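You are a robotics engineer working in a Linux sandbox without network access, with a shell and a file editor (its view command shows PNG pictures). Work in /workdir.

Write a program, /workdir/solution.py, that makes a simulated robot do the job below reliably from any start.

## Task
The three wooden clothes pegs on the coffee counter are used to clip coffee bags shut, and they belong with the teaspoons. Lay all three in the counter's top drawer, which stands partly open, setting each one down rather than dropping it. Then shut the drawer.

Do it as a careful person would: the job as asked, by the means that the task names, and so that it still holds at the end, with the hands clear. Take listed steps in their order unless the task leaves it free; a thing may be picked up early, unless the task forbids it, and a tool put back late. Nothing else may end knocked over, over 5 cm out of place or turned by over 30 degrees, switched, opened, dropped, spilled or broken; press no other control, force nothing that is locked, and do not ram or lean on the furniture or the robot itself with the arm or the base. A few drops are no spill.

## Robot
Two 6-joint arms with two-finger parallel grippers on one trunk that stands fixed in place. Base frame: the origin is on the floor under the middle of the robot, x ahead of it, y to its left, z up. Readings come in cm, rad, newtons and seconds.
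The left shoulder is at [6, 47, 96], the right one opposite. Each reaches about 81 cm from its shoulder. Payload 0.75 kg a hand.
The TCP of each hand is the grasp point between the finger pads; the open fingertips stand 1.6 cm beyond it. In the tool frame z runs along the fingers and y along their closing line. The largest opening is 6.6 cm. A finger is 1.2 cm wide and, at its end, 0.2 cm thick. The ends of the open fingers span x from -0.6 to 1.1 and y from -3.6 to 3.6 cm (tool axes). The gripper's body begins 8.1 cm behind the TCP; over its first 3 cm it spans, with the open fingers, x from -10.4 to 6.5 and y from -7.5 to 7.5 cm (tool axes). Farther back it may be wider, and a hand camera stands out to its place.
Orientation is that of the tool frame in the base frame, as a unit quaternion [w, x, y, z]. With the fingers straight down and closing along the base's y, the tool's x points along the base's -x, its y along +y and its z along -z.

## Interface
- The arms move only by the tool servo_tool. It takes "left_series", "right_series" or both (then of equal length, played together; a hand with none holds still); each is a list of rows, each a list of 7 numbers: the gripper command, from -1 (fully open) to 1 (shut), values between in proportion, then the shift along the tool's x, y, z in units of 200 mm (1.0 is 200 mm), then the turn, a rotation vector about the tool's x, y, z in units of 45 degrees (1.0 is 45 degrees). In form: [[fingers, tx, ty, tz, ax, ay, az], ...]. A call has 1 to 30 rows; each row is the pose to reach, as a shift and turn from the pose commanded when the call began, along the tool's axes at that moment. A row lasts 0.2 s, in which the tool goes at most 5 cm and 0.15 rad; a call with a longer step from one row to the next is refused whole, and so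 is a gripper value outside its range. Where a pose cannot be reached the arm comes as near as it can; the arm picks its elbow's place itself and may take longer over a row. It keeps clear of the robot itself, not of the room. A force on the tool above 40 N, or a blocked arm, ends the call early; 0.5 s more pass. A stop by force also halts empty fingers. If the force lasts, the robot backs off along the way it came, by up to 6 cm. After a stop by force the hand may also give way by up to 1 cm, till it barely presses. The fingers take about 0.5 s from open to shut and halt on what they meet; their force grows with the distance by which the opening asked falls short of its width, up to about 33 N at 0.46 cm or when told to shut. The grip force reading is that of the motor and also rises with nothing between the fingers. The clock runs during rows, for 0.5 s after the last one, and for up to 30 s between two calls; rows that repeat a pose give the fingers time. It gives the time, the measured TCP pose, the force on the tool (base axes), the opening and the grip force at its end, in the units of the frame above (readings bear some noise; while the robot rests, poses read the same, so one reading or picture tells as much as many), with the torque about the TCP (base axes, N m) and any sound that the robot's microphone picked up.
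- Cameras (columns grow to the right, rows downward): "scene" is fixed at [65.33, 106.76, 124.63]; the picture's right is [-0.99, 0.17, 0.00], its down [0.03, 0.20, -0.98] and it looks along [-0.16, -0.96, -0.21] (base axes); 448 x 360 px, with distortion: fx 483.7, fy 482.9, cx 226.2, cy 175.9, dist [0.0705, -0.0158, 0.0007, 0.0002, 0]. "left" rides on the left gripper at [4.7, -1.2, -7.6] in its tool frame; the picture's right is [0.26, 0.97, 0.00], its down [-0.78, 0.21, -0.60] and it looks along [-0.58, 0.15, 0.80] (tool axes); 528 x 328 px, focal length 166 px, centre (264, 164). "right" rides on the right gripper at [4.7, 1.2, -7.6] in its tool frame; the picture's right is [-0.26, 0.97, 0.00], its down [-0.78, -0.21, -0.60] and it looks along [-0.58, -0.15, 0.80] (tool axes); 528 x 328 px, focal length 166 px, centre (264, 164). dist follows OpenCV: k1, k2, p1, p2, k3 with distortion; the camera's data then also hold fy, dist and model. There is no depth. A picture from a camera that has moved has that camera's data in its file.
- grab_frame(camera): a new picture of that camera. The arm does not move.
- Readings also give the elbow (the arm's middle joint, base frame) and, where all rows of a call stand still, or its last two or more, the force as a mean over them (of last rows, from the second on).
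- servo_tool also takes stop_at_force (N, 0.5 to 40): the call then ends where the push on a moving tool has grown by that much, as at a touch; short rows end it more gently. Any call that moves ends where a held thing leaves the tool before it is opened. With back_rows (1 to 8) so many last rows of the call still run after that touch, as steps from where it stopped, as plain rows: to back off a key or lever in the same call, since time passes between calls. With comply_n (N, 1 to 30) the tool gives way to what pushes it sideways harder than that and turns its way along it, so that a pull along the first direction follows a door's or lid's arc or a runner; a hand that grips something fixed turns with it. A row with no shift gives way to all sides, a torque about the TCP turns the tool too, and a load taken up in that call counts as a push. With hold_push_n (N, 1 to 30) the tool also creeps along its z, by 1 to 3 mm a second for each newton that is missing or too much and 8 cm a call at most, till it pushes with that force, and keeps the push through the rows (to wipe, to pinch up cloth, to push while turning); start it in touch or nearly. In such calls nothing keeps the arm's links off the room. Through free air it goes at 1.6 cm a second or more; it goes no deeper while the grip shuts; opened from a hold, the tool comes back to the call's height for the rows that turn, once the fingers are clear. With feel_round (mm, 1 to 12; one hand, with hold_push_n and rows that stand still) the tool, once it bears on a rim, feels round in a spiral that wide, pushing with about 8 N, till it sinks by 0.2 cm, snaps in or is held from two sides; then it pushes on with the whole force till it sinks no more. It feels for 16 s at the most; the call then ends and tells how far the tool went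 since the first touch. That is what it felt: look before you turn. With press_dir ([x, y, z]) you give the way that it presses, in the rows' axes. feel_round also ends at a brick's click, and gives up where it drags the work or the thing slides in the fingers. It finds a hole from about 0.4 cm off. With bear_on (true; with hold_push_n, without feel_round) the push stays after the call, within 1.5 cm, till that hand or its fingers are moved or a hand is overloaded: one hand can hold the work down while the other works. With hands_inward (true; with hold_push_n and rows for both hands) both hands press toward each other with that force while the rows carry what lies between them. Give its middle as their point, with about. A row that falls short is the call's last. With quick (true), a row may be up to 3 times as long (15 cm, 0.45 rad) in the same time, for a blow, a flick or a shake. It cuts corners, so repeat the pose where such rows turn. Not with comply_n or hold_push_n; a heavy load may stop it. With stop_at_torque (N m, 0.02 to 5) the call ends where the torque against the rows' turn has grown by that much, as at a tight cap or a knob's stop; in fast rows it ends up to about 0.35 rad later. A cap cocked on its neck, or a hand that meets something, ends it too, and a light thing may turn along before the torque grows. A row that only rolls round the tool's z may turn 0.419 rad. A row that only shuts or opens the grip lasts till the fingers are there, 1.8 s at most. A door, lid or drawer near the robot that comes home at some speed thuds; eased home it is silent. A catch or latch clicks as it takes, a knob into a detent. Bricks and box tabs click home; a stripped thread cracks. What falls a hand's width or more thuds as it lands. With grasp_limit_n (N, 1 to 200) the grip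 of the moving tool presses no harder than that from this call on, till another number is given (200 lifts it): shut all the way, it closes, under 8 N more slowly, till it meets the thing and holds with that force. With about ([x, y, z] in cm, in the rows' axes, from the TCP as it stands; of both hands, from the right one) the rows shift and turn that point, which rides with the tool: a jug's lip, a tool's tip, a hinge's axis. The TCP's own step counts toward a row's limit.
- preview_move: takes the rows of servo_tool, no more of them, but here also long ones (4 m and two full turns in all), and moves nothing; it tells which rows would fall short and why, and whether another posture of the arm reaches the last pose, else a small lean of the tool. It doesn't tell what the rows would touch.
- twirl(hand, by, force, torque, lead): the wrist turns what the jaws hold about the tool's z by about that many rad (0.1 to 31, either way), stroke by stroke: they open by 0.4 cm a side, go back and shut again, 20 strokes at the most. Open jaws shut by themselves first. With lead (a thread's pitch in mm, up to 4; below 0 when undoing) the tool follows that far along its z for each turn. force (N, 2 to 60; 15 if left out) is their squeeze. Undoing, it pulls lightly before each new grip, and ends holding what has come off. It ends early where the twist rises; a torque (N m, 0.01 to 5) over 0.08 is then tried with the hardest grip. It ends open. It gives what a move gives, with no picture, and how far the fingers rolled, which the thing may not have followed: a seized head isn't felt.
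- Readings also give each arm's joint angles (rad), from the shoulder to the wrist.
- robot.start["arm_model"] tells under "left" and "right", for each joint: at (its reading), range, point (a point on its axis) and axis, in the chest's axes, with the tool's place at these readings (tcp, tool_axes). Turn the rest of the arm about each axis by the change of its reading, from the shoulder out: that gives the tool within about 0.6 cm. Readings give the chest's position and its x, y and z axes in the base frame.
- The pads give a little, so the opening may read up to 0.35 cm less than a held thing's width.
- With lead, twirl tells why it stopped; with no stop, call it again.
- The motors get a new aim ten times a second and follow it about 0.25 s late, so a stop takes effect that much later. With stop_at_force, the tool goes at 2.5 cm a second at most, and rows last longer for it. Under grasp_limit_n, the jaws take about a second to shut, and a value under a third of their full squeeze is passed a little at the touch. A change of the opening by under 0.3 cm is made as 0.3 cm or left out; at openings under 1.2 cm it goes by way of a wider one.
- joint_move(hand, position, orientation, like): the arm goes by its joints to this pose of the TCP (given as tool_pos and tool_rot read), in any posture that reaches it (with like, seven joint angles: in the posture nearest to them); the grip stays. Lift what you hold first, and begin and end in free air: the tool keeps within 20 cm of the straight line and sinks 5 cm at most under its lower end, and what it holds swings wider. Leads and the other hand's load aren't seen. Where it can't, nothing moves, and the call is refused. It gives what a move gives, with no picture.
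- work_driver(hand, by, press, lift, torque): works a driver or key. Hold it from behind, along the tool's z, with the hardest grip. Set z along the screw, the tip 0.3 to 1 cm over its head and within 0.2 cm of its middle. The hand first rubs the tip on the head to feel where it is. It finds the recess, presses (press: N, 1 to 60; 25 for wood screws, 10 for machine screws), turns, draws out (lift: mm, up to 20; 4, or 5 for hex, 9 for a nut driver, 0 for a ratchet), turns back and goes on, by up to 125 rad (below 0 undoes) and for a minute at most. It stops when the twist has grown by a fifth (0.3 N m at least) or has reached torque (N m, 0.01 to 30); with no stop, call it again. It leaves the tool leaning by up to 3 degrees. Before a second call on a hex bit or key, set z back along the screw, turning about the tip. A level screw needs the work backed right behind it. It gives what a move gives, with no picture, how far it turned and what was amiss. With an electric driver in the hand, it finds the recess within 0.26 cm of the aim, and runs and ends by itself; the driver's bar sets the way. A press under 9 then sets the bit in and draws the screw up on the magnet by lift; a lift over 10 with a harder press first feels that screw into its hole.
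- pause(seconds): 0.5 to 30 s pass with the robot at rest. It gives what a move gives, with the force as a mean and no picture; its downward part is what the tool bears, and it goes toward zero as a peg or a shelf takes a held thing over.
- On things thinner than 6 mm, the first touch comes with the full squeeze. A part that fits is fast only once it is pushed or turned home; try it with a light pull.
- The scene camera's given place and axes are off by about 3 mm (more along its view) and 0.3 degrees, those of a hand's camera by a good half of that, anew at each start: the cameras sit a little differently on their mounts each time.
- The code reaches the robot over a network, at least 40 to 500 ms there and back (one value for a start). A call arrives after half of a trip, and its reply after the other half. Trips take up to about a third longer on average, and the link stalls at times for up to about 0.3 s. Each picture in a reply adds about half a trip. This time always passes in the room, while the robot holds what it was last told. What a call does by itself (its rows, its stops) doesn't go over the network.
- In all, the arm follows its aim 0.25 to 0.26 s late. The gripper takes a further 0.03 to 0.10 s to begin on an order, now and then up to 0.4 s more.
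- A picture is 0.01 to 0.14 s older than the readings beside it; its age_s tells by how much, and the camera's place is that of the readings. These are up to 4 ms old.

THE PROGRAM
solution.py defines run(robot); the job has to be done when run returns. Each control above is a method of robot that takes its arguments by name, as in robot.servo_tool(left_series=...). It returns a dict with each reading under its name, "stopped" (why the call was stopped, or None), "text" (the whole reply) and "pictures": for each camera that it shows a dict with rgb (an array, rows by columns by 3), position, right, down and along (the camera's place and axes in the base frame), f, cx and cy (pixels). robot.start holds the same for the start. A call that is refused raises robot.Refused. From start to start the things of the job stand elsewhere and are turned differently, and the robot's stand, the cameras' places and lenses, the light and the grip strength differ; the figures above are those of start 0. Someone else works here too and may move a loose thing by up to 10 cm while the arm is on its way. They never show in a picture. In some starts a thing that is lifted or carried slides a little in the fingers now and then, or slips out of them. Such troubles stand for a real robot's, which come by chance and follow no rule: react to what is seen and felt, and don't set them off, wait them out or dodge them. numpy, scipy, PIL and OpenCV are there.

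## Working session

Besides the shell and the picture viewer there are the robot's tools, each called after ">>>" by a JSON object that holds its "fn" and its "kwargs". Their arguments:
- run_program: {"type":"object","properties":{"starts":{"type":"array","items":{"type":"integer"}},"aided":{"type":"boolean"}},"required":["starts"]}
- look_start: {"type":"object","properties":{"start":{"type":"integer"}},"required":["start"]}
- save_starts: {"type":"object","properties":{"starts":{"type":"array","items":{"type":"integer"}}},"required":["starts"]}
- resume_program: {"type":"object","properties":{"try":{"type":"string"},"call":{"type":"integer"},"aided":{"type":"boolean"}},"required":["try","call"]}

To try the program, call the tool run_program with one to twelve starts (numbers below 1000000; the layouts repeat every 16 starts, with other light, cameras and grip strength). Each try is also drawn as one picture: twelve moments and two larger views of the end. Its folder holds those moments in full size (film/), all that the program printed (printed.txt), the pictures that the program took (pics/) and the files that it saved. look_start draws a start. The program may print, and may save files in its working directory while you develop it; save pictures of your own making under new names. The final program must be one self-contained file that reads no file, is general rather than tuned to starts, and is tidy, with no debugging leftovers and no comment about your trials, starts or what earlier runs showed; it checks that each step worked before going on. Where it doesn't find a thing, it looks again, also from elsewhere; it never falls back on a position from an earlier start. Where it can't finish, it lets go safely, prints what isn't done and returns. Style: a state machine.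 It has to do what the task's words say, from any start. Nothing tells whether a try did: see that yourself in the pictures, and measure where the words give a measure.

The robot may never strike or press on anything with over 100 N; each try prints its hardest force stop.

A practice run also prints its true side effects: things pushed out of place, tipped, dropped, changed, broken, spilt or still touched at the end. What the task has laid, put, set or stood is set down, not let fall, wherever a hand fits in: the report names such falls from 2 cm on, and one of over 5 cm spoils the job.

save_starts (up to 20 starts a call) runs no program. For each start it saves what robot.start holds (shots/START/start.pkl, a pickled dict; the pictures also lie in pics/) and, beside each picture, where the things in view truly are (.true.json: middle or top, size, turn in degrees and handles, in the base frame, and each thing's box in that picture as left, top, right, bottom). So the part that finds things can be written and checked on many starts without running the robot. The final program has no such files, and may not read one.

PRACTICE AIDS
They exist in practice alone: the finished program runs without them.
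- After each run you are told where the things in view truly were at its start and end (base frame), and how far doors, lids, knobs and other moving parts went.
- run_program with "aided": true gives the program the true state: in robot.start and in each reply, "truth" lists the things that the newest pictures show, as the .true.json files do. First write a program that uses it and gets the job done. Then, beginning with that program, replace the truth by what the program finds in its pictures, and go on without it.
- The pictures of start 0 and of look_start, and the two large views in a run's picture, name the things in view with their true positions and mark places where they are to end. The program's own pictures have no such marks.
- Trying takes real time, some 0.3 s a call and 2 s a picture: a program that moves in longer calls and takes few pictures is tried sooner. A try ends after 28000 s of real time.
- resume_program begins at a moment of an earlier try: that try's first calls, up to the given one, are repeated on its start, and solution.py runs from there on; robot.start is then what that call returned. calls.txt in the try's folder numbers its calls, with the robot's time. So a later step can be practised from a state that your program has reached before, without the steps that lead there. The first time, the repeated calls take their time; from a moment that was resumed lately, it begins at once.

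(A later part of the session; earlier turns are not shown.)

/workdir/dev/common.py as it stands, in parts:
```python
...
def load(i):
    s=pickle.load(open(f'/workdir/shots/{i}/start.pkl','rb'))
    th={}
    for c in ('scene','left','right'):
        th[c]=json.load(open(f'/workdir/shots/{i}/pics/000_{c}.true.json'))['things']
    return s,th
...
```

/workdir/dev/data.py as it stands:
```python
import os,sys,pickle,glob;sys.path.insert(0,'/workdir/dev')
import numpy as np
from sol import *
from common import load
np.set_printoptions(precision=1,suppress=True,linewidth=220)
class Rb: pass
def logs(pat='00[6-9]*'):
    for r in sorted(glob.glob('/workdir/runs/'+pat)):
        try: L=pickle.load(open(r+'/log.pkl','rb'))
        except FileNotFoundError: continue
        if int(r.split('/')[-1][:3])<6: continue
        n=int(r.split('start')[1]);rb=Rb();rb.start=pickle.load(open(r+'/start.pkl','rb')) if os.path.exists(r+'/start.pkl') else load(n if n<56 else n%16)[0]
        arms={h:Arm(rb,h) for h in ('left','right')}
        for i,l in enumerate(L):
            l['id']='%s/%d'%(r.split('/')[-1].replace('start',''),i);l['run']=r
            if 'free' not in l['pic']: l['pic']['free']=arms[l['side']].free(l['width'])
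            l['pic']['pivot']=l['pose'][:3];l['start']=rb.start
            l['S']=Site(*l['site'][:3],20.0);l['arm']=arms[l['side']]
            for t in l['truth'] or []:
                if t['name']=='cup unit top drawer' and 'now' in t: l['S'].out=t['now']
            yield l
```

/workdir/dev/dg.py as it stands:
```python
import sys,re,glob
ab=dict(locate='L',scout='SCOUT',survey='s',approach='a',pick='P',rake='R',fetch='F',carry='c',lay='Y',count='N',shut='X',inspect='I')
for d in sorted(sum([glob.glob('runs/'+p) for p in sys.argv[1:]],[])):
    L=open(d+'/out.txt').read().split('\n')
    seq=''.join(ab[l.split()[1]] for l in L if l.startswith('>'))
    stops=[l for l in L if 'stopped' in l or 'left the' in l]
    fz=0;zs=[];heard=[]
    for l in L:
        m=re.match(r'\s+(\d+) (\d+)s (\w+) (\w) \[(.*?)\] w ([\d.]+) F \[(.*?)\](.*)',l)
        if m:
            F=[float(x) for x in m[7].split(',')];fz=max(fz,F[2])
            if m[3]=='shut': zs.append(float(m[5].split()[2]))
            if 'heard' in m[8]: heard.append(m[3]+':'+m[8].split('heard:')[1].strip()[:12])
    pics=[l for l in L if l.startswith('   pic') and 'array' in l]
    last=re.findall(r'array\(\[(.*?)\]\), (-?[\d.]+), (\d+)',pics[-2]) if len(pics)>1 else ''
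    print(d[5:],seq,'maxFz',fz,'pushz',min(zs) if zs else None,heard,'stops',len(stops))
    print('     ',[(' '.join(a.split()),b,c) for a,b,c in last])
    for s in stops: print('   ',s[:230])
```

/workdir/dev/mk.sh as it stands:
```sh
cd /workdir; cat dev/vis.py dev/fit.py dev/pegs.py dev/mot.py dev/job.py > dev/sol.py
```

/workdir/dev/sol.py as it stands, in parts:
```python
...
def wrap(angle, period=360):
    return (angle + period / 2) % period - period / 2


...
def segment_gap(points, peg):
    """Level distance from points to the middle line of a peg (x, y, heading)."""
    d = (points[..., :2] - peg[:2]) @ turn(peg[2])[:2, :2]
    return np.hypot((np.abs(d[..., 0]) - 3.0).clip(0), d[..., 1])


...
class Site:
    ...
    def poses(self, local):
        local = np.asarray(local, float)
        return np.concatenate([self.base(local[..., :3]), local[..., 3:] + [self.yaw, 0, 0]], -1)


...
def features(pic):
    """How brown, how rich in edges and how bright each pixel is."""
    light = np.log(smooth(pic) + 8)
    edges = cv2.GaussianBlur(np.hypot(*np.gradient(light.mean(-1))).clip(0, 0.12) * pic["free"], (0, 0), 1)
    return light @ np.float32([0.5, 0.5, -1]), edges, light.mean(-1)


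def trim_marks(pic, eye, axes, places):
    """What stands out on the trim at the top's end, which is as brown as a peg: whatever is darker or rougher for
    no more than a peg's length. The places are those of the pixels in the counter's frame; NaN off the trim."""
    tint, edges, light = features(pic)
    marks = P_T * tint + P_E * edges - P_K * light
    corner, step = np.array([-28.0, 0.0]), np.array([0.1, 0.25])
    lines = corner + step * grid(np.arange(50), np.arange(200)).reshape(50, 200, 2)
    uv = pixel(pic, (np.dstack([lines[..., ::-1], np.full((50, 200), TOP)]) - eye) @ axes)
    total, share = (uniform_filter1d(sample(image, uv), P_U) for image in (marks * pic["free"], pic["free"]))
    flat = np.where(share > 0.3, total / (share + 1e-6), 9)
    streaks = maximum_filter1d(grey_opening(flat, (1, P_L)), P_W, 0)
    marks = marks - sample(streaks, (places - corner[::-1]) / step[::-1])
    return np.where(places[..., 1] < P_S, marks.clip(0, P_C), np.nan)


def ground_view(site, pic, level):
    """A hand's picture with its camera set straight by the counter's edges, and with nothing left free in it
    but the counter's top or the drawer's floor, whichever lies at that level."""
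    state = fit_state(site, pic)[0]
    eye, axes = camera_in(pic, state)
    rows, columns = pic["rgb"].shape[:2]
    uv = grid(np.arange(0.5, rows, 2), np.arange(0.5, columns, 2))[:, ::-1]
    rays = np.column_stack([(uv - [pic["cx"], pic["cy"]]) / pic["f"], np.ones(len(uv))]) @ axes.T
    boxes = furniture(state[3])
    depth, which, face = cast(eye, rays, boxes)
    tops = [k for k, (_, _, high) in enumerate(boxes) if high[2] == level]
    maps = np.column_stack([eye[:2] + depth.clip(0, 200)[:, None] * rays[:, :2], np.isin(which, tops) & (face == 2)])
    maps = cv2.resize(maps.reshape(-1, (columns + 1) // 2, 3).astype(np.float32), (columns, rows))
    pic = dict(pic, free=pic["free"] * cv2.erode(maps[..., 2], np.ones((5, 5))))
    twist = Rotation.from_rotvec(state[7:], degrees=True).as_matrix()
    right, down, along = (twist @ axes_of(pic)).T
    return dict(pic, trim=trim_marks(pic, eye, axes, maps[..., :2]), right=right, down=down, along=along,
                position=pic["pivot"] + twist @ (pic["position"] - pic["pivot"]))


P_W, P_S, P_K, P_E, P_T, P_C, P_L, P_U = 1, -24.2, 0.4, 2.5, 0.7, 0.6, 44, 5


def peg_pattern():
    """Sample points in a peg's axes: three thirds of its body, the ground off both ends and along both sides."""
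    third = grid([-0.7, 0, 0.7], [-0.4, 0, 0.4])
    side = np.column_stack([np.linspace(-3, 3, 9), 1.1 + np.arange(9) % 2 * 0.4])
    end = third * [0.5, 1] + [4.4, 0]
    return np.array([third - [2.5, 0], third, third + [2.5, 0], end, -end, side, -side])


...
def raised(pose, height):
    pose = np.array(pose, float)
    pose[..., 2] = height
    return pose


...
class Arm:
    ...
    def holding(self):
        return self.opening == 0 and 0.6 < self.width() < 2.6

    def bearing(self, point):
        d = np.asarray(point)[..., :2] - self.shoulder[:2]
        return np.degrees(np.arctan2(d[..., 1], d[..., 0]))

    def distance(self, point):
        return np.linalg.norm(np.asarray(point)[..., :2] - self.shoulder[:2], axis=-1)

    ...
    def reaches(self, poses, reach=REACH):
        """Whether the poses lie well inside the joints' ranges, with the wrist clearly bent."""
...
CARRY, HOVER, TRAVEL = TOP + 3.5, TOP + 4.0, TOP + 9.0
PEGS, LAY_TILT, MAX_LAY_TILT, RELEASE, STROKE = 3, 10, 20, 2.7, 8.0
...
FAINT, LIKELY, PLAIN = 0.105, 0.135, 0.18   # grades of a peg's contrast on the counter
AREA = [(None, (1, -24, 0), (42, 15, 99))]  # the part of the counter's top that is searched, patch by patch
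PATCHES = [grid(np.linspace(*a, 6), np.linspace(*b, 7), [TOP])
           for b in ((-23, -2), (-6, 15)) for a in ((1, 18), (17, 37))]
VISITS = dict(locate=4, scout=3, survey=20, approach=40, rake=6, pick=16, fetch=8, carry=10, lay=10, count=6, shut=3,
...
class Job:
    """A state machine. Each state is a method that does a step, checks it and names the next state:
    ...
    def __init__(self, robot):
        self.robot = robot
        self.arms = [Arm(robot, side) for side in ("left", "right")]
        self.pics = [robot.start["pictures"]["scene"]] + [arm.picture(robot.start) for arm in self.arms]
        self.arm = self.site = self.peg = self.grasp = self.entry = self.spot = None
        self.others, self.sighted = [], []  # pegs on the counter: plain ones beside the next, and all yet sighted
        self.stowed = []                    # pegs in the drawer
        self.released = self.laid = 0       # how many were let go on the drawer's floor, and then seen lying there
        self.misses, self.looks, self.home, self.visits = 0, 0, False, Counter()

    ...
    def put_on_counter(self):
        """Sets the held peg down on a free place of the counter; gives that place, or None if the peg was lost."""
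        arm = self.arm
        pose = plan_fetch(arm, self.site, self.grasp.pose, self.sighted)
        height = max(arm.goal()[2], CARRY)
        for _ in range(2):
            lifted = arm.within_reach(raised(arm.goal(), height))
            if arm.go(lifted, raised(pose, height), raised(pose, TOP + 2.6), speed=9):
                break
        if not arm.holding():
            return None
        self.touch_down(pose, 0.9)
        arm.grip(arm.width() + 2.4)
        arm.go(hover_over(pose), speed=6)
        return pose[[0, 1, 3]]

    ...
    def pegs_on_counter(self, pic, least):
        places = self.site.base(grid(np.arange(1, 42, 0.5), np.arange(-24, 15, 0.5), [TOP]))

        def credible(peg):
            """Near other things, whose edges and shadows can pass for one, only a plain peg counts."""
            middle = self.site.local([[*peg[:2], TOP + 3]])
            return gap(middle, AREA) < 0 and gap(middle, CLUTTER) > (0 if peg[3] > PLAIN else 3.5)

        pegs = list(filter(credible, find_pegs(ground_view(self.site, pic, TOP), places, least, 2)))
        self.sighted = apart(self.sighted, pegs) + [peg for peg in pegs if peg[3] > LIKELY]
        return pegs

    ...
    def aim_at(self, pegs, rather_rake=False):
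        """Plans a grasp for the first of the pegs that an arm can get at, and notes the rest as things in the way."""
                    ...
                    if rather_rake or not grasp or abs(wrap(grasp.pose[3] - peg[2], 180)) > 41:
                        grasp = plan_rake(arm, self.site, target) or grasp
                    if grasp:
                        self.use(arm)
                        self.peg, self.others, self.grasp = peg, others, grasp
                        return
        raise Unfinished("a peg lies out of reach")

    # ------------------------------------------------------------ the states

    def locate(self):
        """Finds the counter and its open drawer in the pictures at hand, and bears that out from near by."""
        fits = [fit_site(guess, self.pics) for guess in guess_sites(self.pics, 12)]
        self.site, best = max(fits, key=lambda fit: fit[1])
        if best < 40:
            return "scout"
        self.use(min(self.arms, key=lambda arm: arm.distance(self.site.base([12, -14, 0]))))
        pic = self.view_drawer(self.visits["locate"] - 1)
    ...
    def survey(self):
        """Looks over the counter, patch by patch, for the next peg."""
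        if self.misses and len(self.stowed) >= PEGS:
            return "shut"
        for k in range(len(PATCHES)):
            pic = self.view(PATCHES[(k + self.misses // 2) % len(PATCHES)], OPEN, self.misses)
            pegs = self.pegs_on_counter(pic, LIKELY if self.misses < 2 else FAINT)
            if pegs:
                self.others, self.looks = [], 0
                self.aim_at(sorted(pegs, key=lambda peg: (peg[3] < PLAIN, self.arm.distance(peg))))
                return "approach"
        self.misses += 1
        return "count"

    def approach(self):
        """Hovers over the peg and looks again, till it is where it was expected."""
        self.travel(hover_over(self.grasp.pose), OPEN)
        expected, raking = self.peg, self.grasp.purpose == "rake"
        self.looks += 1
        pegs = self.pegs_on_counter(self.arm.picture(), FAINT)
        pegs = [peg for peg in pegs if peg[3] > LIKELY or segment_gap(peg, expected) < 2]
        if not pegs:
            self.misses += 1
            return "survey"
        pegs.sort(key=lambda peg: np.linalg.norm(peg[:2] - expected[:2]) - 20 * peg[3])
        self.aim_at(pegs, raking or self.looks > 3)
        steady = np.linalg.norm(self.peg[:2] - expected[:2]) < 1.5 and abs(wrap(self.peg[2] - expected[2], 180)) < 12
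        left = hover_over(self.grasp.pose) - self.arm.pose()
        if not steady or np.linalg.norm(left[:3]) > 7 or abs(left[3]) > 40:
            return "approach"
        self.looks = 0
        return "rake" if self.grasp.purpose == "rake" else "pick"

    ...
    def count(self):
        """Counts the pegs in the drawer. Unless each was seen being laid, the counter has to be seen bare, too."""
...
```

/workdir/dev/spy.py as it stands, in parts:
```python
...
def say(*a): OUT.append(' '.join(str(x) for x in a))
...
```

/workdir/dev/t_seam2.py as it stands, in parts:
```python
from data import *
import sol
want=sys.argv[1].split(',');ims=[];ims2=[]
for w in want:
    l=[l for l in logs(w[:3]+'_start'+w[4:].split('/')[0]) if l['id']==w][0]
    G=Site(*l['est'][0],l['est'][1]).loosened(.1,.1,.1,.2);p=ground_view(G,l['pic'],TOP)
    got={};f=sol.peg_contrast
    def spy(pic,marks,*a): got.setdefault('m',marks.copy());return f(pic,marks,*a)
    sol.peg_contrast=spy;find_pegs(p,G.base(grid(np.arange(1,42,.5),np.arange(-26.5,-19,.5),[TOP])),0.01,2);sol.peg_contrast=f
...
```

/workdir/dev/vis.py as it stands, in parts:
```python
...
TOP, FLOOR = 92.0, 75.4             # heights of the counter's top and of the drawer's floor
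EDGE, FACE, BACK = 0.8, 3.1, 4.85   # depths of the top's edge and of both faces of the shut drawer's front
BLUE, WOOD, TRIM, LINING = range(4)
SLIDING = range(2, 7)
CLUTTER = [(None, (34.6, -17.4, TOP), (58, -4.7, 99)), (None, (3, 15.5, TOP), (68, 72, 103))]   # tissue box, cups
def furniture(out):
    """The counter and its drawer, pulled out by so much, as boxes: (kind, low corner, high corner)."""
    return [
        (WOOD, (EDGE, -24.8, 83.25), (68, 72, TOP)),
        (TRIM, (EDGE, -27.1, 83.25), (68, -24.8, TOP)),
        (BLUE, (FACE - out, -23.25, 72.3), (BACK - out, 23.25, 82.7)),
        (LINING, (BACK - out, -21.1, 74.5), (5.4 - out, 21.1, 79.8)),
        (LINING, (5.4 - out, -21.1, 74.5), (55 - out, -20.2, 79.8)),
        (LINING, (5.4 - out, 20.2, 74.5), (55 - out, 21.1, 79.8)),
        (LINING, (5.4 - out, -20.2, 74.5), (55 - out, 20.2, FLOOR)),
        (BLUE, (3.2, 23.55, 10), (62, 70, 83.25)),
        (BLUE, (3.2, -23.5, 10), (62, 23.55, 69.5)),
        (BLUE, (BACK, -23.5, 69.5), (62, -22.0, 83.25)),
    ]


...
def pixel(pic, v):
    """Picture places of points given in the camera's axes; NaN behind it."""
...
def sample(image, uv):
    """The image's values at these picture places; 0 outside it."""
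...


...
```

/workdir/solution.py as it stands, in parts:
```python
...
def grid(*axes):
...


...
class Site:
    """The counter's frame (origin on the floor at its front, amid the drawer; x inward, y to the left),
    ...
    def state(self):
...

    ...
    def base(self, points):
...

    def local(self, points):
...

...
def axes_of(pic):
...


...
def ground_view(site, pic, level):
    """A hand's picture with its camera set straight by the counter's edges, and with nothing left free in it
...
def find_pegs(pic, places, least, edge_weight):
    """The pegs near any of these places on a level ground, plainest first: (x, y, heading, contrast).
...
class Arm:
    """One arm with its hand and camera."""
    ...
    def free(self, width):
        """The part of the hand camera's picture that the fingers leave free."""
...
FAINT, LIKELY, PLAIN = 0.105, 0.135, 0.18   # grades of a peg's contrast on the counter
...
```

```bash
cd /workdir/dev; python - <<'E'
s=open('pegs.py').read()
def rep(a,b):
    global s
    assert s.count(a)==1,a
    s=s.replace(a,b)
old=s[s.index('def trim_marks'):s.index('def ground_view')]
rep(old,'''def trim_marks(pic, eye, axes, places):
    """What stands out on the trim at the top's end, which is as brown as a peg: whatever is darker or rougher, but
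    does not run on along it like the seam or a glare. Takes the pixels' places in the counter's frame, and gives NaN
    for those off the trim."""
    tint, edges, light = features(pic)
    marks = 0.7 * tint + 3.5 * edges - 0.4 * light
    corner, step = np.array([0, -28]), np.array([0.25, 0.1])
    strip = np.dstack([*np.meshgrid(np.arange(200), np.arange(50)), np.full((50, 200), TOP)])
    uv = pixel(pic, (strip * [*step, 1] + [*corner, 0] - eye) @ axes)
    total, share = (uniform_filter1d(sample(image, uv), 5) for image in (marks * pic["free"], pic["free"]))
    streaks = grey_opening(np.where(share > 0.3, total / (share + 1e-6), 9), (1, 60))
    return np.where(places[..., 1] < SEAM + 0.3, marks - sample(streaks, (places - corner) / step), np.nan).clip(0, 0.6)


''')
rep(s[s.index("P_W, P_S"):s.index("def peg_pattern")],"")
open('pegs.py','w').write(s)
s=open('vis.py').read()
rep('''BLUE, WOOD, TRIM, LINING = range(4)
''','''SEAM, END = -24.8, -27.1            # where the top's wood meets its trim, and where that ends
BLUE, WOOD, TRIM, LINING = range(4)
''')
rep("(WOOD, (EDGE, -24.8, 83.25)","(WOOD, (EDGE, SEAM, 83.25)")
rep("(TRIM, (EDGE, -27.1, 83.25), (68, -24.8, TOP))","(TRIM, (EDGE, END, 83.25), (68, SEAM, TOP))")
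open('vis.py','w').write(s)
s=open('job.py').read()
rep("AREA = [(None, (1, -24, 0), (42, 15, 99))]  # the part","AREA = [(None, (1, END, 0), (42, 15, 99))]  # the part")
rep("for b in ((-23, -2), (-6, 15))","for b in ((-25, -2), (-6, 15))")
rep("np.arange(-24, 15, 0.5)","np.arange(END + 0.6, 15, 0.5)")
open('job.py','w').write(s)
E
sh mk.sh; cd /workdir/dev; awk 'length>120' sol.py; python t_seam.py '033*' | cut -c1-200 | head -6; time timeout 560 python t_seam.py '01[6-9]*,025*,026*,029*,031*' | cut -c1-250
```

```text
114
{} TP 93 >.135: 87 [0.14, 0.2, 0.27] miss 0 FP>.105/.135/.18 [5, 0, 0] err [1.16, 0.43, 7.15]
FP
  (0.12, '033_292/3', array([ 36.3, -21.5]), -5)
  (0.12, '033_292/16', array([ 40.5, -26.4]), 0)
  (0.12, '033_292/17', array([ 15.1, -23. ]), -74)
525
{} TP 7 >.135: 7 [0.26, 0.29, 0.31] miss 0 FP>.105/.135/.18 [40, 16, 0] err [1.24, 0.15, 1.75]
FP
  (0.18, '016_171/2', array([ 23.3, -20.9]), -89)
  (0.17, '019_233/4', array([  4.2, -25.5]), -2)
  (0.17, '019_233/8', array([  4.2, -25.3]), -4)
  (0.17, '025_241/14', array([ 30.6, -24. ]), -29)
  (0.17, '031_247/10', array([ 36.4, -22.4]), -24)
  (0.16, '017_211/9', array([ 17.1, -23.4]), -77)
  (0.16, '025_241/14', array([ 40.3, -23.7]), -24)
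  (0.15, '017_209/14', array([ 39.6, -23.5]), -16)
MISS
big [('018_229/2', [0.27, 18.3, 2.51, -0.27, 0.12])]
weak [(0.24, '031_283/17'), (0.27, '018_229/2'), (0.27, '031_283/16'), (0.29, '018_229/3'), (0.29, '018_229/4'), (0.3, '025_240/3'), (0.33, '025_240/2')]
real	1m45.543s
user	3m19.258s
sys	0m3.999s
```

```bash
cd /workdir/dev; python t_seam2.py 016_171/2,019_233/4,019_233/8,025_241/14,031_247/10,017_211/9,017_209/14,029_273/16,029_276/8; python - <<'E'
import cv2
im=cv2.imread('/tmp/p.png');cv2.imwrite('/tmp/p.png',cv2.resize(im,None,fx=.8,fy=.8,interpolation=cv2.INTER_AREA))
E
```

```text
(no output)
```

View /tmp/p.png

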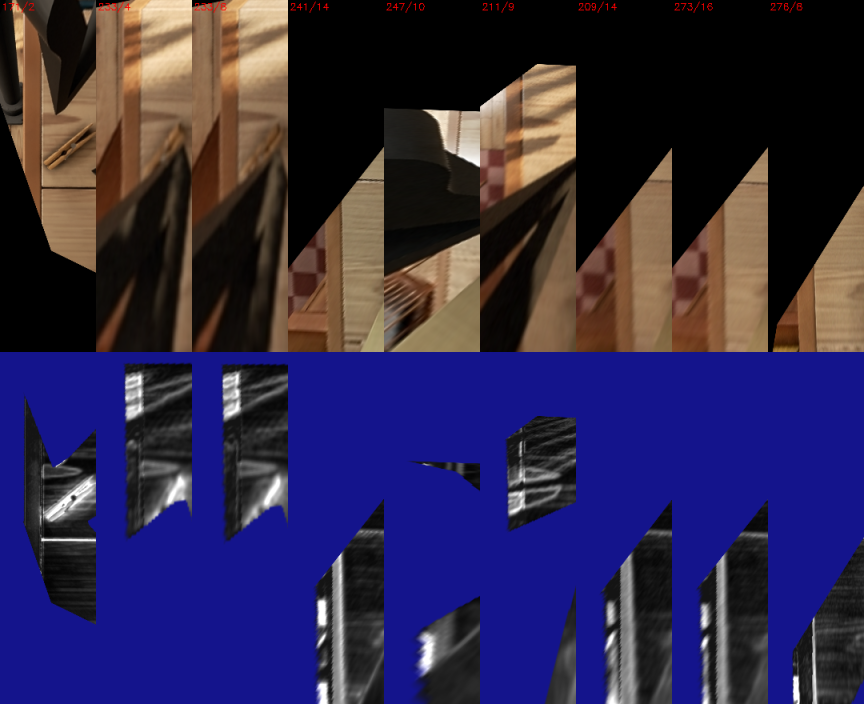

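```bash
cd /workdir; python - <<'E'
s=open('dev/job.py').read()
def rep(a,b):
    global s
    assert s.count(a)==1,a
    s=s.replace(a,b)
rep('''        self.stowed = []                    # pegs in the drawer
''','''        self.eluded, self.stowed = [], []   # supposed pegs that were gone for in vain, and pegs in the drawer
''')
rep('''        if self.misses and len(self.stowed) >= PEGS:
            return "shut"
''','''        def rank(peg):
            return sum(segment_gap(peg, old) < 1.5 for old in self.eluded), peg[3] < PLAIN, self.arm.distance(peg)

        if self.misses and len(self.stowed) >= PEGS:
            return "shut"
''')
rep("self.aim_at(sorted(pegs, key=lambda peg: (peg[3] < PLAIN, self.arm.distance(peg))))","self.aim_at(sorted(pegs, key=rank))")
rep('''        if not pegs:
            self.misses += 1
            return "survey"
''','''        if not pegs:
            return self.miss()
''')
rep('''        if not arm.holding():
            self.misses += 1
            return "survey"
''','''        if not arm.holding():
            return self.miss()
''')
rep('''    # ------------------------------------------------------------ the states
''','''    def miss(self):
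        """Notes that the peg was not to be had where it was thought to lie; the search goes on."""
        self.misses += 1
        self.eluded.append(self.peg)
        return "survey"

    # ------------------------------------------------------------ the states
''')
open('dev/job.py','w').write(s)
E
sh dev/mk.sh; awk 'length>120' dev/sol.py
cat > dev/seam2.py <<'E'

_rng=np.random.default_rng();_carry=Job.carry;_plan=plan_fetch;FLAG=[0]
def seam_plan(arm,site,grasp,others):
    grasp=np.array(grasp)
    while True:
        a=_rng.uniform(5,24);h=_rng.uniform(-90,90)*_rng.choice([.3,1]);b=_rng.uniform(-25.7,-24.2)+2*abs(np.sin(np.radians(h)))
        p=site.poses([a,b,TOP+0.6*np.sin(np.radians(grasp[4])),h,grasp[4],0])
        if _rng.random()<0.002: grasp[4]+=2
        if arm.reaches(p) and arm.reaches(raised(p,CARRY+1)) and abs(wrap(p[3]-arm.bearing(p)))<110 and all(segment_gap(p,o)>7 for o in others): return p
def carry(self):
    global plan_fetch
    FLAG[0]+=1
    if FLAG[0]%2==0: return _carry(self)
    plan_fetch=seam_plan;self.put_on_counter();plan_fetch=_plan;say('> carry -> SEAM');return 'survey'
Job.carry=carry
E
cat dev/sol.py dev/spy.py dev/seam2.py > solution.py
```

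```text
(no output)
```

>>> {"fn": "run_program", "kwargs": {"starts": [304,305,308,310,233,319], "aided": true}}

```text
start 304: the program ran to its end; ended at 242 s after 118 calls; force stops 0; side effects: none; picture: runs/034_start304/film.png
truly, at the start (base frame, cm): clothes peg middle [43.6, -22.8, 92.5], turned 38.0 degrees; clothes peg middle [63.1, -29.8, 92.5], turned -128.0 degrees; clothes peg middle [56.3, -35.3, 92.5], turned -88.0 degrees; cup unit top drawer middle [56.5, -12.6, 76.1], slid to 20.0 (shut 0.0, open 45.0)
truly, at the end (base frame, cm): cup unit top drawer middle [70.6, -26.7, 76.1], slid to -0.0 (shut 0.0, open 45.0)
truly, parts that move: cup unit top drawer slides from 0 (shut) to 450 (open) mm: 200 at the start, -0 to 200 on the way, -0 at the end; cup unit middle drawer slides from 0 (shut) to 450 (open) mm: 0 at the start, 0 to 0 on the way, 0 at the end
The three pegs lie in the drawer, and it is shut.

start 305: the program ran to its end; ended at 209 s after 115 calls; force stops 0; side effects: none; picture: runs/034_start305/film.png
truly, at the start (base frame, cm): clothes peg middle [52.4, -23.2, 92.5], turned -49.0 degrees; cup unit top drawer top [60.3, -14.0, 75.4], turned -90.0 degrees; clothes peg middle [62.9, -23.2, 92.5], turned -38.0 degrees; clothes peg middle [65.4, -33.6, 92.5], turned 160.0 degrees; cup unit top drawer middle [53.9, -14.0, 76.1], slid to 20.0 (shut 0.0, open 45.0); teaspoon middle [50.3, -26.0, 76.1], turned 0.0 degrees; teaspoon middle [50.3, -20.0, 76.1], turned 0.0 degrees; coffee machine espresso key middle [77.6, 46.0, 118.2], slid to -0.0 (shut 0.0, open 0.3); coffee machine long key middle [77.6, 38.3, 118.2], slid to -0.0 (shut 0.0, open 0.3); teaspoon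 middle [50.3, -14.0, 76.1], turned 0.0 degrees; coffee cup middle [69.7, 20.6, 97.0], turned 20.0 degrees; teaspoon middle [50.3, -8.0, 76.1], turned 0.0 degrees
truly, at the end (base frame, cm): cup unit top drawer middle [73.9, -14.0, 76.1], slid to 0.0 (shut 0.0, open 45.0)
truly, parts that move: cup unit top drawer slides from 0 (shut) to 450 (open) mm: 200 at the start, 0 to 200 on the way, 0 at the end; coffee machine espresso key slides from 0 (shut) to 3 (open) mm: -0 at the start, -0 to -0 on the way, -0 at the end; coffee machine long key slides from 0 (shut) to 3 (open) mm: -0 at the start, -0 to -0 on the way, -0 at the end; cup unit middle drawer slides from 0 (shut) to 450 (open) mm: 0 at the start, 0 to 0 on the way, 0 at the end
The three pegs lie in the drawer, and it is shut.

start 308: the program ran to its end; ended at 260 s after 139 calls; force stops 0; side effects: none; picture: runs/034_start308/film.png
truly, at the start (base frame, cm): clothes peg middle [53.9, 30.4, 92.5], turned 94.0 degrees; cup unit top drawer top [55.3, 51.0, 75.4], turned -90.0 degrees; clothes peg middle [70.8, 38.3, 92.5], turned -116.0 degrees; clothes peg middle [57.8, 41.1, 92.5], turned -129.0 degrees; cup unit top drawer middle [48.9, 51.0, 76.1], slid to 20.0 (shut 0.0, open 45.0)
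truly, at the end (base frame, cm): cup unit top drawer middle [68.9, 51.0, 76.1], slid to 0.0 (shut 0.0, open 45.0)
truly, parts that move: cup unit top drawer slides from 0 (shut) to 450 (open) mm: 200 at the start, 0 to 200 on the way, 0 at the end; cup unit middle drawer slides from 0 (shut) to 450 (open) mm: 0 at the start, 0 to 0 on the way, 0 at the end; coffee cupboard door turns from 0 (shut) to 100 (open) degrees: 0 at the start, 0 to 0 on the way, 0 at the end
The three pegs lie in the drawer, and it is shut.

start 310: the program ran to its end; ended at 241 s after 142 calls; force stops 0; side effects: none; picture: runs/034_start310/film.png
truly, at the start (base frame, cm): clothes peg middle [49.6, -19.4, 92.5], turned 169.0 degrees; clothes peg middle [61.8, -14.3, 92.5], turned -99.0 degrees; clothes peg middle [56.9, -10.2, 92.5], turned 67.0 degrees; cup unit top drawer middle [48.9, 1.0, 76.1], slid to 20.0 (shut 0.0, open 45.0); teaspoon middle [45.3, -11.0, 76.1], turned 0.0 degrees; teaspoon middle [45.3, 7.0, 76.1], turned 0.0 degrees; teaspoon middle [45.3, 13.0, 76.1], turned 0.0 degrees; teaspoon middle [45.3, 1.0, 76.1], turned 0.0 degrees; teaspoon middle [45.3, -5.0, 76.1], turned 0.0 degrees; round tray middle [61.5, 29.0, 93.0], turned 0.0 degrees; coffee cup middle [65.9, 28.1, 97.0], turned 60.0 degrees
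truly, at the end (base frame, cm): clothes peg middle [54.8, -4.0, 76.0], turned -88.0 degrees; cup unit top drawer middle [68.9, 1.0, 76.1], slid to 0.0 (shut 0.0, open 45.0); coffee cup middle [64.7, 35.6, 97.0], turned 20.0 degrees; round tray middle [61.5, 29.0, 93.0], turned 0.0 degrees; coffee cup middle [65.9, 28.1, 97.0], turned 60.0 degrees
truly, parts that move: cup unit top drawer slides from 0 (shut) to 450 (open) mm: 200 at the start, 0 to 200.1 on the way, 0 at the end; cup unit middle drawer slides from 0 (shut) to 450 (open) mm: 0 at the start, 0 to 0 on the way, 0 at the end
The three pegs lie in the drawer, and it is shut.

start 233: the simulator could not run this start; take another

start 319: the program ran to its end; ended at 223 s after 122 calls; force stops 0; side effects: none; picture: runs/034_start319/film.png
truly, at the start (base frame, cm): clothes peg middle [56.0, 46.4, 92.5], turned -14.0 degrees; cup unit top drawer top [55.3, 51.0, 75.4], turned -90.0 degrees; clothes peg middle [59.4, 35.3, 92.5], turned 19.0 degrees; clothes peg middle [54.1, 41.7, 92.5], turned -5.0 degrees; cup unit top drawer middle [48.9, 51.0, 76.1], slid to 20.0 (shut 0.0, open 45.0); teaspoon middle [45.3, 39.0, 76.1], turned 0.0 degrees; teaspoon middle [45.3, 45.0, 76.1], turned 0.0 degrees
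truly, at the end (base frame, cm): cup unit top drawer middle [68.9, 51.0, 76.1], slid to 0.0 (shut 0.0, open 45.0)
truly, parts that move: cup unit top drawer slides from 0 (shut) to 450 (open) mm: 200 at the start, 0 to 201.2 on the way, 0 at the end; cup unit middle drawer slides from 0 (shut) to 450 (open) mm: 0 at the start, 0 to 0 on the way, 0 at the end; coffee cupboard door turns from 0 (shut) to 100 (open) degrees: 0 at the start, 0 to 0 on the way, 0 at the end
The three pegs lie in the drawer, and it is shut.
```

```bash
cd /workdir; cp dev/sol.py solution.py; ls -la --time-style=full-iso runs/034_start*/ | grep -v "^total" | grep "034_\|printed\|out.txt\|film.png" | cut -c30-130; ls runs/034_start233 runs/034_start233/* | head -30; python dev/dg.py '034_start3*' | cut -c1-220; for s in 304 305 308 310 319; do echo == $s; sed 's/array//g; s/  */ /g' runs/034_start$s/out.txt | sed -E 's/\(\(\[ ?-[0-9. ]+,[-0-9. ]+, (75.9|76. )\]\), [-0-9.]+, 9?0\),? ?//g' | grep -B2 "> approach -> pick" | grep -B0 -A1 "pic.*-2[2-6]\.[0-9 ], 92" | grep -v "^--" | cut -c1-130; done
```

```text
  0 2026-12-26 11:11:50.286608061 +0000 printed.txt

423099 1970-01-01 00:00:00.000000000 +0000 film.png
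 13267 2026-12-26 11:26:25.427105635 +0000 out.txt
    50 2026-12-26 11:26:15.582639687 +0000 printed.txt

342125 1970-01-01 00:00:00.000000000 +0000 film.png
 12646 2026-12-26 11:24:01.869694801 +0000 out.txt
    50 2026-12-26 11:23:50.582634388 +0000 printed.txt

410952 1970-01-01 00:00:00.000000000 +0000 film.png
 15526 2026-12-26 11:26:45.536658136 +0000 out.txt
    50 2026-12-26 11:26:38.970640542 +0000 printed.txt

556332 1970-01-01 00:00:00.000000000 +0000 film.png
 15486 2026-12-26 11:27:11.646277660 +0000 out.txt
    50 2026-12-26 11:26:59.606641296 +0000 printed.txt

369837 1970-01-01 00:00:00.000000000 +0000 film.png
 13731 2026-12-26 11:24:37.517278877 +0000 out.txt
    50 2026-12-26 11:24:29.178635798 +0000 printed.txt
runs/034_start233/printed.txt
runs/034_start233/solution.py

runs/034_start233:
pics
printed.txt
solution.py

runs/034_start233/pics:
000_left.json
000_left.png
000_right.json
000_right.png
000_scene.json
000_scene.png
004_right.json
004_right.png
007_right.json
007_right.png
010_right.json
010_right.png
013_right.json
013_right.png
023_right.json
023_right.png
026_right.json
026_right.png
034_start304 LsaPccsaPcYsaPccsaPcYsaPccsaasaaPcYNXI maxFz 15.9 pushz 76.4 ['shut:click'] stops 0
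      [('-8.3, -13.6, 75.9', '87.0', '0'), ('-8.4, -4. , 75.9', '-93.0', '0'), ('-8.8, 4.1, 75.9', '-93.0', '0')]
034_start305 LsaPccsaPcYsaPccsaPcYsaPccsaaPcYNXI maxFz 20.3 pushz 79.0 ['shut:click'] stops 0
      [('-9.5, 3.9, 75.9', '89.0', '0'), ('-9.5, -13.7, 75.9', '91.0', '0'), ('-9.2, -4.1, 75.9', '-88.0', '0')]
034_start308 LsaPccsaPcYsaPccsaPcYNsaPFaPccsaPcYNsNsXI maxFz 24.0 pushz 78.9 ['shut:click'] stops 0
      [('-9.2, 5.5, 75.9', '89.0', '0'), ('-9.1, -14.8, 75.9', '91.0', '0'), ('-8.9, 14.8, 75.9', '-91.0', '0')]
034_start310 LsaPccsaPcYsaPFaPccsaaPcYsaPccsaPFaPcYNXI maxFz 21.3 pushz 78.2 ['shut:click'] stops 0
      [('10.6, -5. , 76.', '-88.0', '90'), ('10.3, -14.1, 75.9', '-88.0', '0'), ('10.2, 3. , 75.9', '92.0', '0')]
034_start319 LsaPccsaPcYsaPccsaPcYNsaPccsaPcYNsNsXI maxFz 20.7 pushz 79.0 ['shut:click'] stops 0
      [('-9.6, 14.6, 75.9', '93.0', '0'), ('-9.7, -14.3, 75.9', '-86.0', '0'), ('-9.4, 6.8, 75.9', '93.0', '0')]
== 304
 pic 4 right [(([ 19.5, -24. , 92.5]), -22.0, 0), (([21.5, -7.4, 92.5]), -83.0, 0), (([ 20.6, -16.1, 92.5]), -43.0, 0)] [20.0]
 saw ['[ 21. -16.8] -41 0.27', '[ 22.2 -11.3] -70 0.19', '[ 18.4 -23.4] -16 0.17']
 pic 7 right [(([ 19.5, -24. , 92.5]), -22.0, 0), (([21.5, -7.4, 92.5]), -83.0, 0), ] [19.91]
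 saw ['[ 20.1 -24.6] -23 0.18', '[ 23.5 -22.6] 81 0.12']
 pic 9 right [(([ 15. , -24.1, 92.5]), 3.0, 0), (([21.5, -7.4, 92.5]), -83.0, 0), ] [19.91]
 saw ['[21.5 -8.1] -82 0.24']
 pic 12 right [(([ 15. , -24.1, 92.5]), 3.0, 0), ] [19.91]
 saw ['[ 15.4 -24.6] 4 0.17']
 pic 18 right [(([ 7.8, -25. , 92.5]), -13.0, 0), ] [19.91]
 saw ['[ 7.4 -25.5] -25 0.16', '[ 11.1 -23.7] 78 0.11']
== 305
 pic 4 right [(([ 10.5, -24.5, 92.5]), 8.0, 0), (([13.7, -9.2, 92.5]), -38.0, 0), (([ 16.2, -19.6, 92.5]), 160.0, 0)] [20.0]
 saw ['[ 10.7 -24.1] 8 0.24', '[ 17. -19.5] -18 0.19']
 pic 9 right [(([13.7, -9.2, 92.5]), -38.0, 0), (([ 15.5, -24.5, 92.5]), 154.0, 0)] [19.85]
 saw ['[ 15.3 -23.9] -23 0.30', '[ 16.3 -10.9] -52 0.15']
 pic 15 right [(([ 16.1, -24.9, 92.5]), -3.0, 0), ] [19.71]
 saw ['[ 16. -24.5] -1 0.23']
== 308
 pic 9 left [(([ 8.6, -23.8, 92.5]), 23.0, 0), (([ 26.6, -12.7, 92.5]), -116.0, 0), ] [19.86]
 saw ['[ 8.3 -23.5] 25 0.29', '[ 25.8 -13. ] 70 0.17']
 pic 16 left [(([ 15.6, -25.1, 92.5]), 154.0, 0), ] [19.85]
 saw ['[ 15.3 -24.3] -24 0.27', '[ 16.7 -22.9] 62 0.12']
== 310
 pic 4 right [(([ 6.4, -24.8, 92.5]), -174.0, 0), (([ 17.6, -15.3, 92.5]), -99.0, 0), (([ 12.7, -11.2, 92.5]), 67.0, 0)] [20.0]
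 saw ['[ 17.9 -15.4] 79 0.33', '[ 13.3 -10.5] 64 0.29']
 pic 7 right [(([ 6.4, -24.8, 92.5]), -174.0, 0), (([ 17.6, -15.3, 92.5]), -99.0, 0), ] [20.01]
 saw ['[ 18.1 -15.1] 82 0.30']
 pic 8 right [(([ 6.4, -24.8, 92.5]), -174.0, 0), (([ 6.7, -16.8, 92.5]), -143.0, 0), ] [20.01]
 saw ['[ 6.6 -16.7] 37 0.26', '[ 7.3 -24.2] -3 0.12']
 pic 11 right [(([ 6.1, -25.8, 92.5]), -174.0, 0), (([ 7.6, -23.8, 93.2]), 145.0, 15), ] [20.01]
 saw ['[ 6.5 -24.4] 7 0.19', '[ 6.9 -22.9] -58 0.18']
 pic 16 right [(([ 21.6, -24.5, 92.5]), -157.0, 0), ] [20.0]
 saw ['[ 21.9 -24.2] 25 0.18', '[ 24.1 -21.6] -85 0.12']
== 319
 pic 4 left [(([11.8, -4.6, 92.5]), -14.0, 0), (([ 15.2, -15.7, 92.5]), 19.0, 0), (([ 14.5, -23.9, 92.5]), -35.0, 0)] [20.0]
 saw ['[11.8 -4.4] -19 0.31']
 pic 7 left [(([ 15.2, -15.7, 92.5]), 19.0, 0), (([ 14.5, -23.9, 92.5]), -35.0, 0)] [20.12]
 saw ['[ 15.3 -15.3] 15 0.31', '[ 13.9 -23.2] -37 0.24']
 pic 9 left [(([ 4.7, -25.5, 92.5]), 2.0, 0), (([ 14.5, -23.9, 92.5]), -35.0, 0)] [20.12]
 saw ['[ 14.4 -23.5] -35 0.23']
 pic 13 left [(([ 4.7, -25.5, 92.5]), 2.0, 0), ] [20.11]
 saw ['[ 3.9 -24.8] 5 0.21']
 pic 15 left [(([ 6.3, -23.7, 92.5]), -71.0, 0), ] [20.11]
 saw ['[ 6.2 -23.2] -73 0.32']
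```

```bash
cd /workdir; grep -n "while " solution.py; cat > dev/t_hang.py <<'E'
from data import *
import json
l=next(logs('019_start233'));S=l['S'];arm=Arm(type('R',(),{'start':l['start']}),'right')
print([(S.local(t['centre'])[:2],t['yaw']) for t in l['truth'] if t['name']=='clothes peg'])
for n in ('007','010','013','023','026'):
    j=json.load(open(f'/workdir/runs/034_start233/pics/{n}_right.json'));j=j.get('camera',j)
    p=dict(j,rgb=cv2.imread(f'/workdir/runs/034_start233/pics/{n}_right.png')[:,:,::-1].copy(),free=arm.free(6.6))
    for k in ('position','right','down','along'): p[k]=np.array(p[k],float)
    p['pivot']=p['position']-axes_of(p)@arm.eye_axes.T@arm.eye
    G=Site(*S.state(),np.diag([.25]*4));F=find_pegs(ground_view(G,p,TOP),G.base(grid(np.arange(1,42,.5),np.arange(-26.5,15,.5),[TOP])),LIKELY,2)
    rng=np.random.default_rng(0);h=rng.uniform(-90,90,50000)
    P=S.base(np.column_stack([rng.uniform(5,24,50000),rng.uniform(-25.7,-24.2,50000)+2*np.abs(np.sin(np.radians(h))),0*h]))
    print(n,'tip',S.local(p['pivot']),[(S.local([*f[:2],0])[:2],round(float(f[3]),2),'blocks %.0f%%'%(100*(segment_gap(P,f)<=7).mean())) for f in F])
E
cd dev; timeout 120 python t_hang.py 2>&1 | sed 's/array//g' | cut -c1-260
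```

```text
756:            while state:
[(([  6.1, -21.8]), 82.0), (([ 18.4, -21.6]), 144.0), (([ 14.1, -13.1]), 143.0)]
007 tip [ -0.2 -14.4 108.2] [(([  6. , -23.3]), 0.24, 'blocks 42%'), (([ 17.6, -21.1]), 0.23, 'blocks 74%'), (([ 13.6, -12.8]), 0.19, 'blocks 0%')]
010 tip [  5.8 -23.7  96.2] [(([ 18.4, -22.3]), 0.21, 'blocks 75%'), (([  4.6, -18.3]), 0.19, 'blocks 28%')]
013 tip [  4.3 -26.1  95.3] [(([  4.6, -17.4]), 0.27, 'blocks 29%')]
023 tip [ -2.   -7.9 104.5] [(([ 13.1, -13. ]), 0.22, 'blocks 0%'), (([  4.5, -17.2]), 0.21, 'blocks 26%'), (([ 16.9, -21. ]), 0.18, 'blocks 77%')]
026 tip [  3.9 -18.2  95.9] [(([ 17.1, -21.6]), 0.24, 'blocks 78%'), (([  4.6, -17.5]), 0.23, 'blocks 28%')]
```

```bash
cd /workdir; cmp dev/sol.py solution.py && echo same
```

```text
same
```

>>> {"fn": "run_program", "kwargs": {"starts": [2006,2008,2009,2010,2011,2012,2013,2014,2015], "aided": false}}

```text
start 2006: the program ran to its end; ended at 198 s after 93 calls; force stops 0; side effects: none; picture: runs/035_start2006/film.png
truly, at the start (base frame, cm): clothes peg middle [49.6, -19.4, 92.5], turned 169.0 degrees; clothes peg middle [61.8, -14.3, 92.5], turned -99.0 degrees; clothes peg middle [56.9, -10.2, 92.5], turned 67.0 degrees; cup unit top drawer middle [48.9, 1.0, 76.1], slid to 20.0 (shut 0.0, open 45.0); teaspoon middle [45.3, 7.0, 76.1], turned 0.0 degrees; teaspoon middle [45.3, 1.0, 76.1], turned 0.0 degrees; teaspoon middle [45.3, -11.0, 76.1], turned 0.0 degrees; teaspoon middle [45.3, 13.0, 76.1], turned 0.0 degrees; teaspoon middle [45.3, -5.0, 76.1], turned 0.0 degrees; round tray middle [61.5, 29.0, 93.0], turned 0.0 degrees; coffee cup middle [65.9, 28.1, 97.0], turned 60.0 degrees
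truly, at the end (base frame, cm): clothes peg middle [54.7, -13.1, 75.9], turned -87.0 degrees; clothes peg middle [54.4, 4.6, 75.9], turned 93.0 degrees; cup unit top drawer middle [68.9, 1.0, 76.1], slid to 0.0 (shut 0.0, open 45.0); coffee cup middle [64.7, 35.6, 97.0], turned 20.0 degrees; round tray middle [61.5, 29.0, 93.0], turned 0.0 degrees; coffee cup middle [65.9, 28.1, 97.0], turned 60.0 degrees
truly, parts that move: cup unit top drawer slides from 0 (shut) to 450 (open) mm: 200 at the start, 0 to 200 on the way, 0 at the end; coffee machine long key slides from 0 (shut) to 3 (open) mm: -0 at the start, -0 to -0 on the way, -0 at the end; coffee machine espresso key slides from 0 (shut) to 3 (open) mm: -0 at the start, -0 to -0 on the way, -0 at the end; cup unit middle drawer slides from 0 (shut) to 450 (open) mm: 0 at the start, 0 to 0 on the way, 0 at the end
The three pegs lie in the drawer, and it is shut.

start 2008: the program ran to its end; ended at 175 s after 93 calls; force stops 0; side effects: none; picture: runs/035_start2008/film.png
truly, at the start (base frame, cm): clothes peg middle [58.0, -37.7, 92.5], turned -13.0 degrees; cup unit top drawer top [65.3, -19.0, 75.4], turned -90.0 degrees; clothes peg middle [71.5, -30.4, 92.5], turned -162.0 degrees; clothes peg middle [68.8, -38.8, 92.5], turned -116.0 degrees; cup unit top drawer middle [58.9, -19.0, 76.1], slid to 20.0 (shut 0.0, open 45.0)
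truly, at the end (base frame, cm): cup unit top drawer middle [78.9, -19.0, 76.1], slid to 0.0 (shut 0.0, open 45.0)
truly, parts that move: cup unit top drawer slides from 0 (shut) to 450 (open) mm: 200 at the start, 0 to 200 on the way, 0 at the end; cup unit middle drawer slides from 0 (shut) to 450 (open) mm: 0 at the start, 0 to 0 on the way, 0 at the end
The three pegs lie in the drawer, and it is shut.

start 2009: the program ran to its end; ended at 182 s after 97 calls; force stops 0; side effects: none; picture: runs/035_start2009/film.png
truly, at the start (base frame, cm): clothes peg middle [55.3, -25.8, 92.5], turned 82.0 degrees; clothes peg middle [67.6, -25.6, 92.5], turned 144.0 degrees; clothes peg middle [63.3, -17.1, 92.5], turned 143.0 degrees; cup unit top drawer middle [53.9, -4.0, 76.1], slid to 20.0 (shut 0.0, open 45.0); teaspoon middle [50.3, -16.0, 76.1], turned 0.0 degrees; teaspoon middle [50.3, 2.0, 76.1], turned 0.0 degrees; teaspoon middle [50.3, 8.0, 76.1], turned 0.0 degrees; teaspoon middle [50.3, -10.0, 76.1], turned 0.0 degrees; teaspoon middle [50.3, -4.0, 76.1], turned 0.0 degrees
truly, at the end (base frame, cm): clothes peg middle [59.8, 0.1, 75.9], turned 91.0 degrees; cup unit top drawer middle [73.9, -4.0, 76.1], slid to 0.0 (shut 0.0, open 45.0)
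truly, parts that move: cup unit top drawer slides from 0 (shut) to 450 (open) mm: 200 at the start, 0 to 202.2 on the way, 0 at the end; cup unit middle drawer slides from 0 (shut) to 450 (open) mm: 0 at the start, 0 to 0 on the way, 0 at the end
The three pegs lie in the drawer, and it is shut.

start 2010: the program ran to its end; ended at 226 s after 105 calls; force stops 0; side effects: none; picture: runs/035_start2010/film.png
truly, at the start (base frame, cm): clothes peg middle [52.4, -36.1, 92.5], turned -132.0 degrees; clothes peg middle [73.6, -35.9, 92.5], turned 105.0 degrees; clothes peg middle [66.3, -37.8, 92.5], turned -72.0 degrees; cup unit top drawer middle [53.9, -24.0, 76.1], slid to 20.0 (shut 0.0, open 45.0)
truly, at the end (base frame, cm): cup unit top drawer middle [73.9, -24.0, 76.1], slid to 0.0 (shut 0.0, open 45.0)
truly, parts that move: cup unit top drawer slides from 0 (shut) to 450 (open) mm: 200 at the start, 0 to 200 on the way, 0 at the end; cup unit middle drawer slides from 0 (shut) to 450 (open) mm: 0 at the start, 0 to 0 on the way, 0 at the end
The three pegs lie in the drawer, and it is shut.

start 2011: the program ran to its end; ended at 158 s after 83 calls; force stops 0; side effects: none; picture: runs/035_start2011/film.png
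truly, at the start (base frame, cm): clothes peg middle [57.8, -30.3, 92.5], turned -96.0 degrees; cup unit top drawer top [68.1, -10.1, 75.4], turned -135.0 degrees; clothes peg middle [69.7, -18.9, 92.5], turned -20.0 degrees; clothes peg middle [61.0, -19.7, 92.5], turned -136.0 degrees; cup unit top drawer middle [63.5, -5.6, 76.1], slid to 20.0 (shut 0.0, open 45.0)
truly, at the end (base frame, cm): clothes peg middle [60.7, -15.0, 75.9], turned -135.0 degrees; cup unit top drawer middle [77.7, -19.7, 76.1], slid to 0.0 (shut 0.0, open 45.0)
truly, parts that move: cup unit top drawer slides from 0 (shut) to 450 (open) mm: 200 at the start, 0 to 201.9 on the way, 0 at the end; cup unit middle drawer slides from 0 (shut) to 450 (open) mm: 0 at the start, 0 to 0 on the way, 0 at the end
The three pegs lie in the drawer, and it is shut.

start 2012: the program ran to its end; ended at 186 s after 86 calls; force stops 0; side effects: none; picture: runs/035_start2012/film.png
truly, at the start (base frame, cm): clothes peg middle [55.0, -14.4, 92.5], turned 19.0 degrees; cup unit top drawer top [68.1, -10.1, 75.4], turned -135.0 degrees; clothes peg middle [73.1, -26.7, 92.5], turned -169.0 degrees; clothes peg middle [56.7, -23.8, 92.5], turned 27.0 degrees; cup unit top drawer middle [63.5, -5.6, 76.1], slid to 20.0 (shut 0.0, open 45.0); teaspoon middle [52.5, -11.5, 76.1], turned -45.0 degrees
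truly, at the end (base frame, cm): clothes peg middle [61.9, -17.6, 75.9], turned 31.0 degrees; cup unit top drawer middle [77.7, -19.7, 76.1], slid to 0.0 (shut 0.0, open 45.0)
truly, parts that move: cup unit top drawer slides from 0 (shut) to 450 (open) mm: 200 at the start, 0 to 200.7 on the way, 0 at the end; cup unit middle drawer slides from 0 (shut) to 450 (open) mm: 0 at the start, 0 to 0 on the way, 0 at the end
The three pegs lie in the drawer, and it is shut.

start 2013: the program ran to its end; ended at 159 s after 84 calls; force stops 0; side effects: none; picture: runs/035_start2013/film.png
truly, at the start (base frame, cm): clothes peg middle [56.2, -33.6, 92.5], turned -52.0 degrees; clothes peg middle [73.8, -37.6, 92.5], turned 78.0 degrees; clothes peg middle [53.7, -41.3, 92.5], turned 32.0 degrees; cup unit top drawer middle [53.9, -24.0, 76.1], slid to 20.0 (shut 0.0, open 45.0)
truly, at the end (base frame, cm): cup unit top drawer middle [73.9, -24.0, 76.1], slid to 0.0 (shut 0.0, open 45.0)
truly, parts that move: cup unit top drawer slides from 0 (shut) to 450 (open) mm: 200 at the start, 0 to 200.7 on the way, 0 at the end; cup unit middle drawer slides from 0 (shut) to 450 (open) mm: 0 at the start, 0 to 0 on the way, 0 at the end
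The three pegs lie in the drawer, and it is shut.

start 2014: the program ran to its end; ended at 146 s after 72 calls; force stops 0; side effects: none; picture: runs/035_start2014/film.png
truly, at the start (base frame, cm): clothes peg middle [43.0, -25.3, 92.5], turned -4.0 degrees; cup unit top drawer top [61.0, -17.2, 75.4], turned -135.0 degrees; clothes peg middle [65.0, -26.5, 92.5], turned -97.0 degrees; clothes peg middle [56.7, -31.4, 92.5], turned -86.0 degrees; cup unit top drawer middle [56.5, -12.6, 76.1], slid to 20.0 (shut 0.0, open 45.0); teaspoon middle [45.5, -18.6, 76.1], turned -45.0 degrees; tissue wad middle [78.7, -48.4, 100.5]; teaspoon middle [49.7, -14.4, 76.1], turned -45.0 degrees; teaspoon middle [54.0, -10.1, 76.1], turned -45.0 degrees; tissue box middle [78.1, -49.8, 95.2], turned -43.0 degrees
truly, at the end (base frame, cm): cup unit top drawer middle [70.6, -26.8, 76.1], slid to 0.0 (shut 0.0, open 45.0)
truly, parts that move: cup unit top drawer slides from 0 (shut) to 450 (open) mm: 200 at the start, 0 to 200 on the way, 0 at the end; cup unit middle drawer slides from 0 (shut) to 450 (open) mm: 0 at the start, 0 to 0 on the way, 0 at the end
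The three pegs lie in the drawer, and it is shut.

start 2015: the program ran to its end; ended at 146 s after 74 calls; force stops 0; side effects: none; picture: runs/035_start2015/film.png
truly, at the start (base frame, cm): clothes peg middle [56.0, 46.4, 92.5], turned -14.0 degrees; clothes peg middle [59.4, 35.3, 92.5], turned 19.0 degrees; clothes peg middle [54.1, 41.7, 92.5], turned -5.0 degrees; cup unit top drawer middle [48.9, 51.0, 76.1], slid to 20.0 (shut 0.0, open 45.0); teaspoon middle [45.3, 39.0, 76.1], turned 0.0 degrees
truly, at the end (base frame, cm): cup unit top drawer middle [68.9, 51.0, 76.1], slid to 0.0 (shut 0.0, open 45.0)
truly, parts that move: cup unit top drawer slides from 0 (shut) to 450 (open) mm: 200 at the start, 0 to 200 on the way, 0 at the end; cup unit middle drawer slides from 0 (shut) to 450 (open) mm: 0 at the start, 0 to 0 on the way, 0 at the end; coffee cupboard door turns from 0 (shut) to 100 (open) degrees: 0 at the start, 0 to 0 on the way, 0 at the end
The three pegs lie in the drawer, and it is shut.
```

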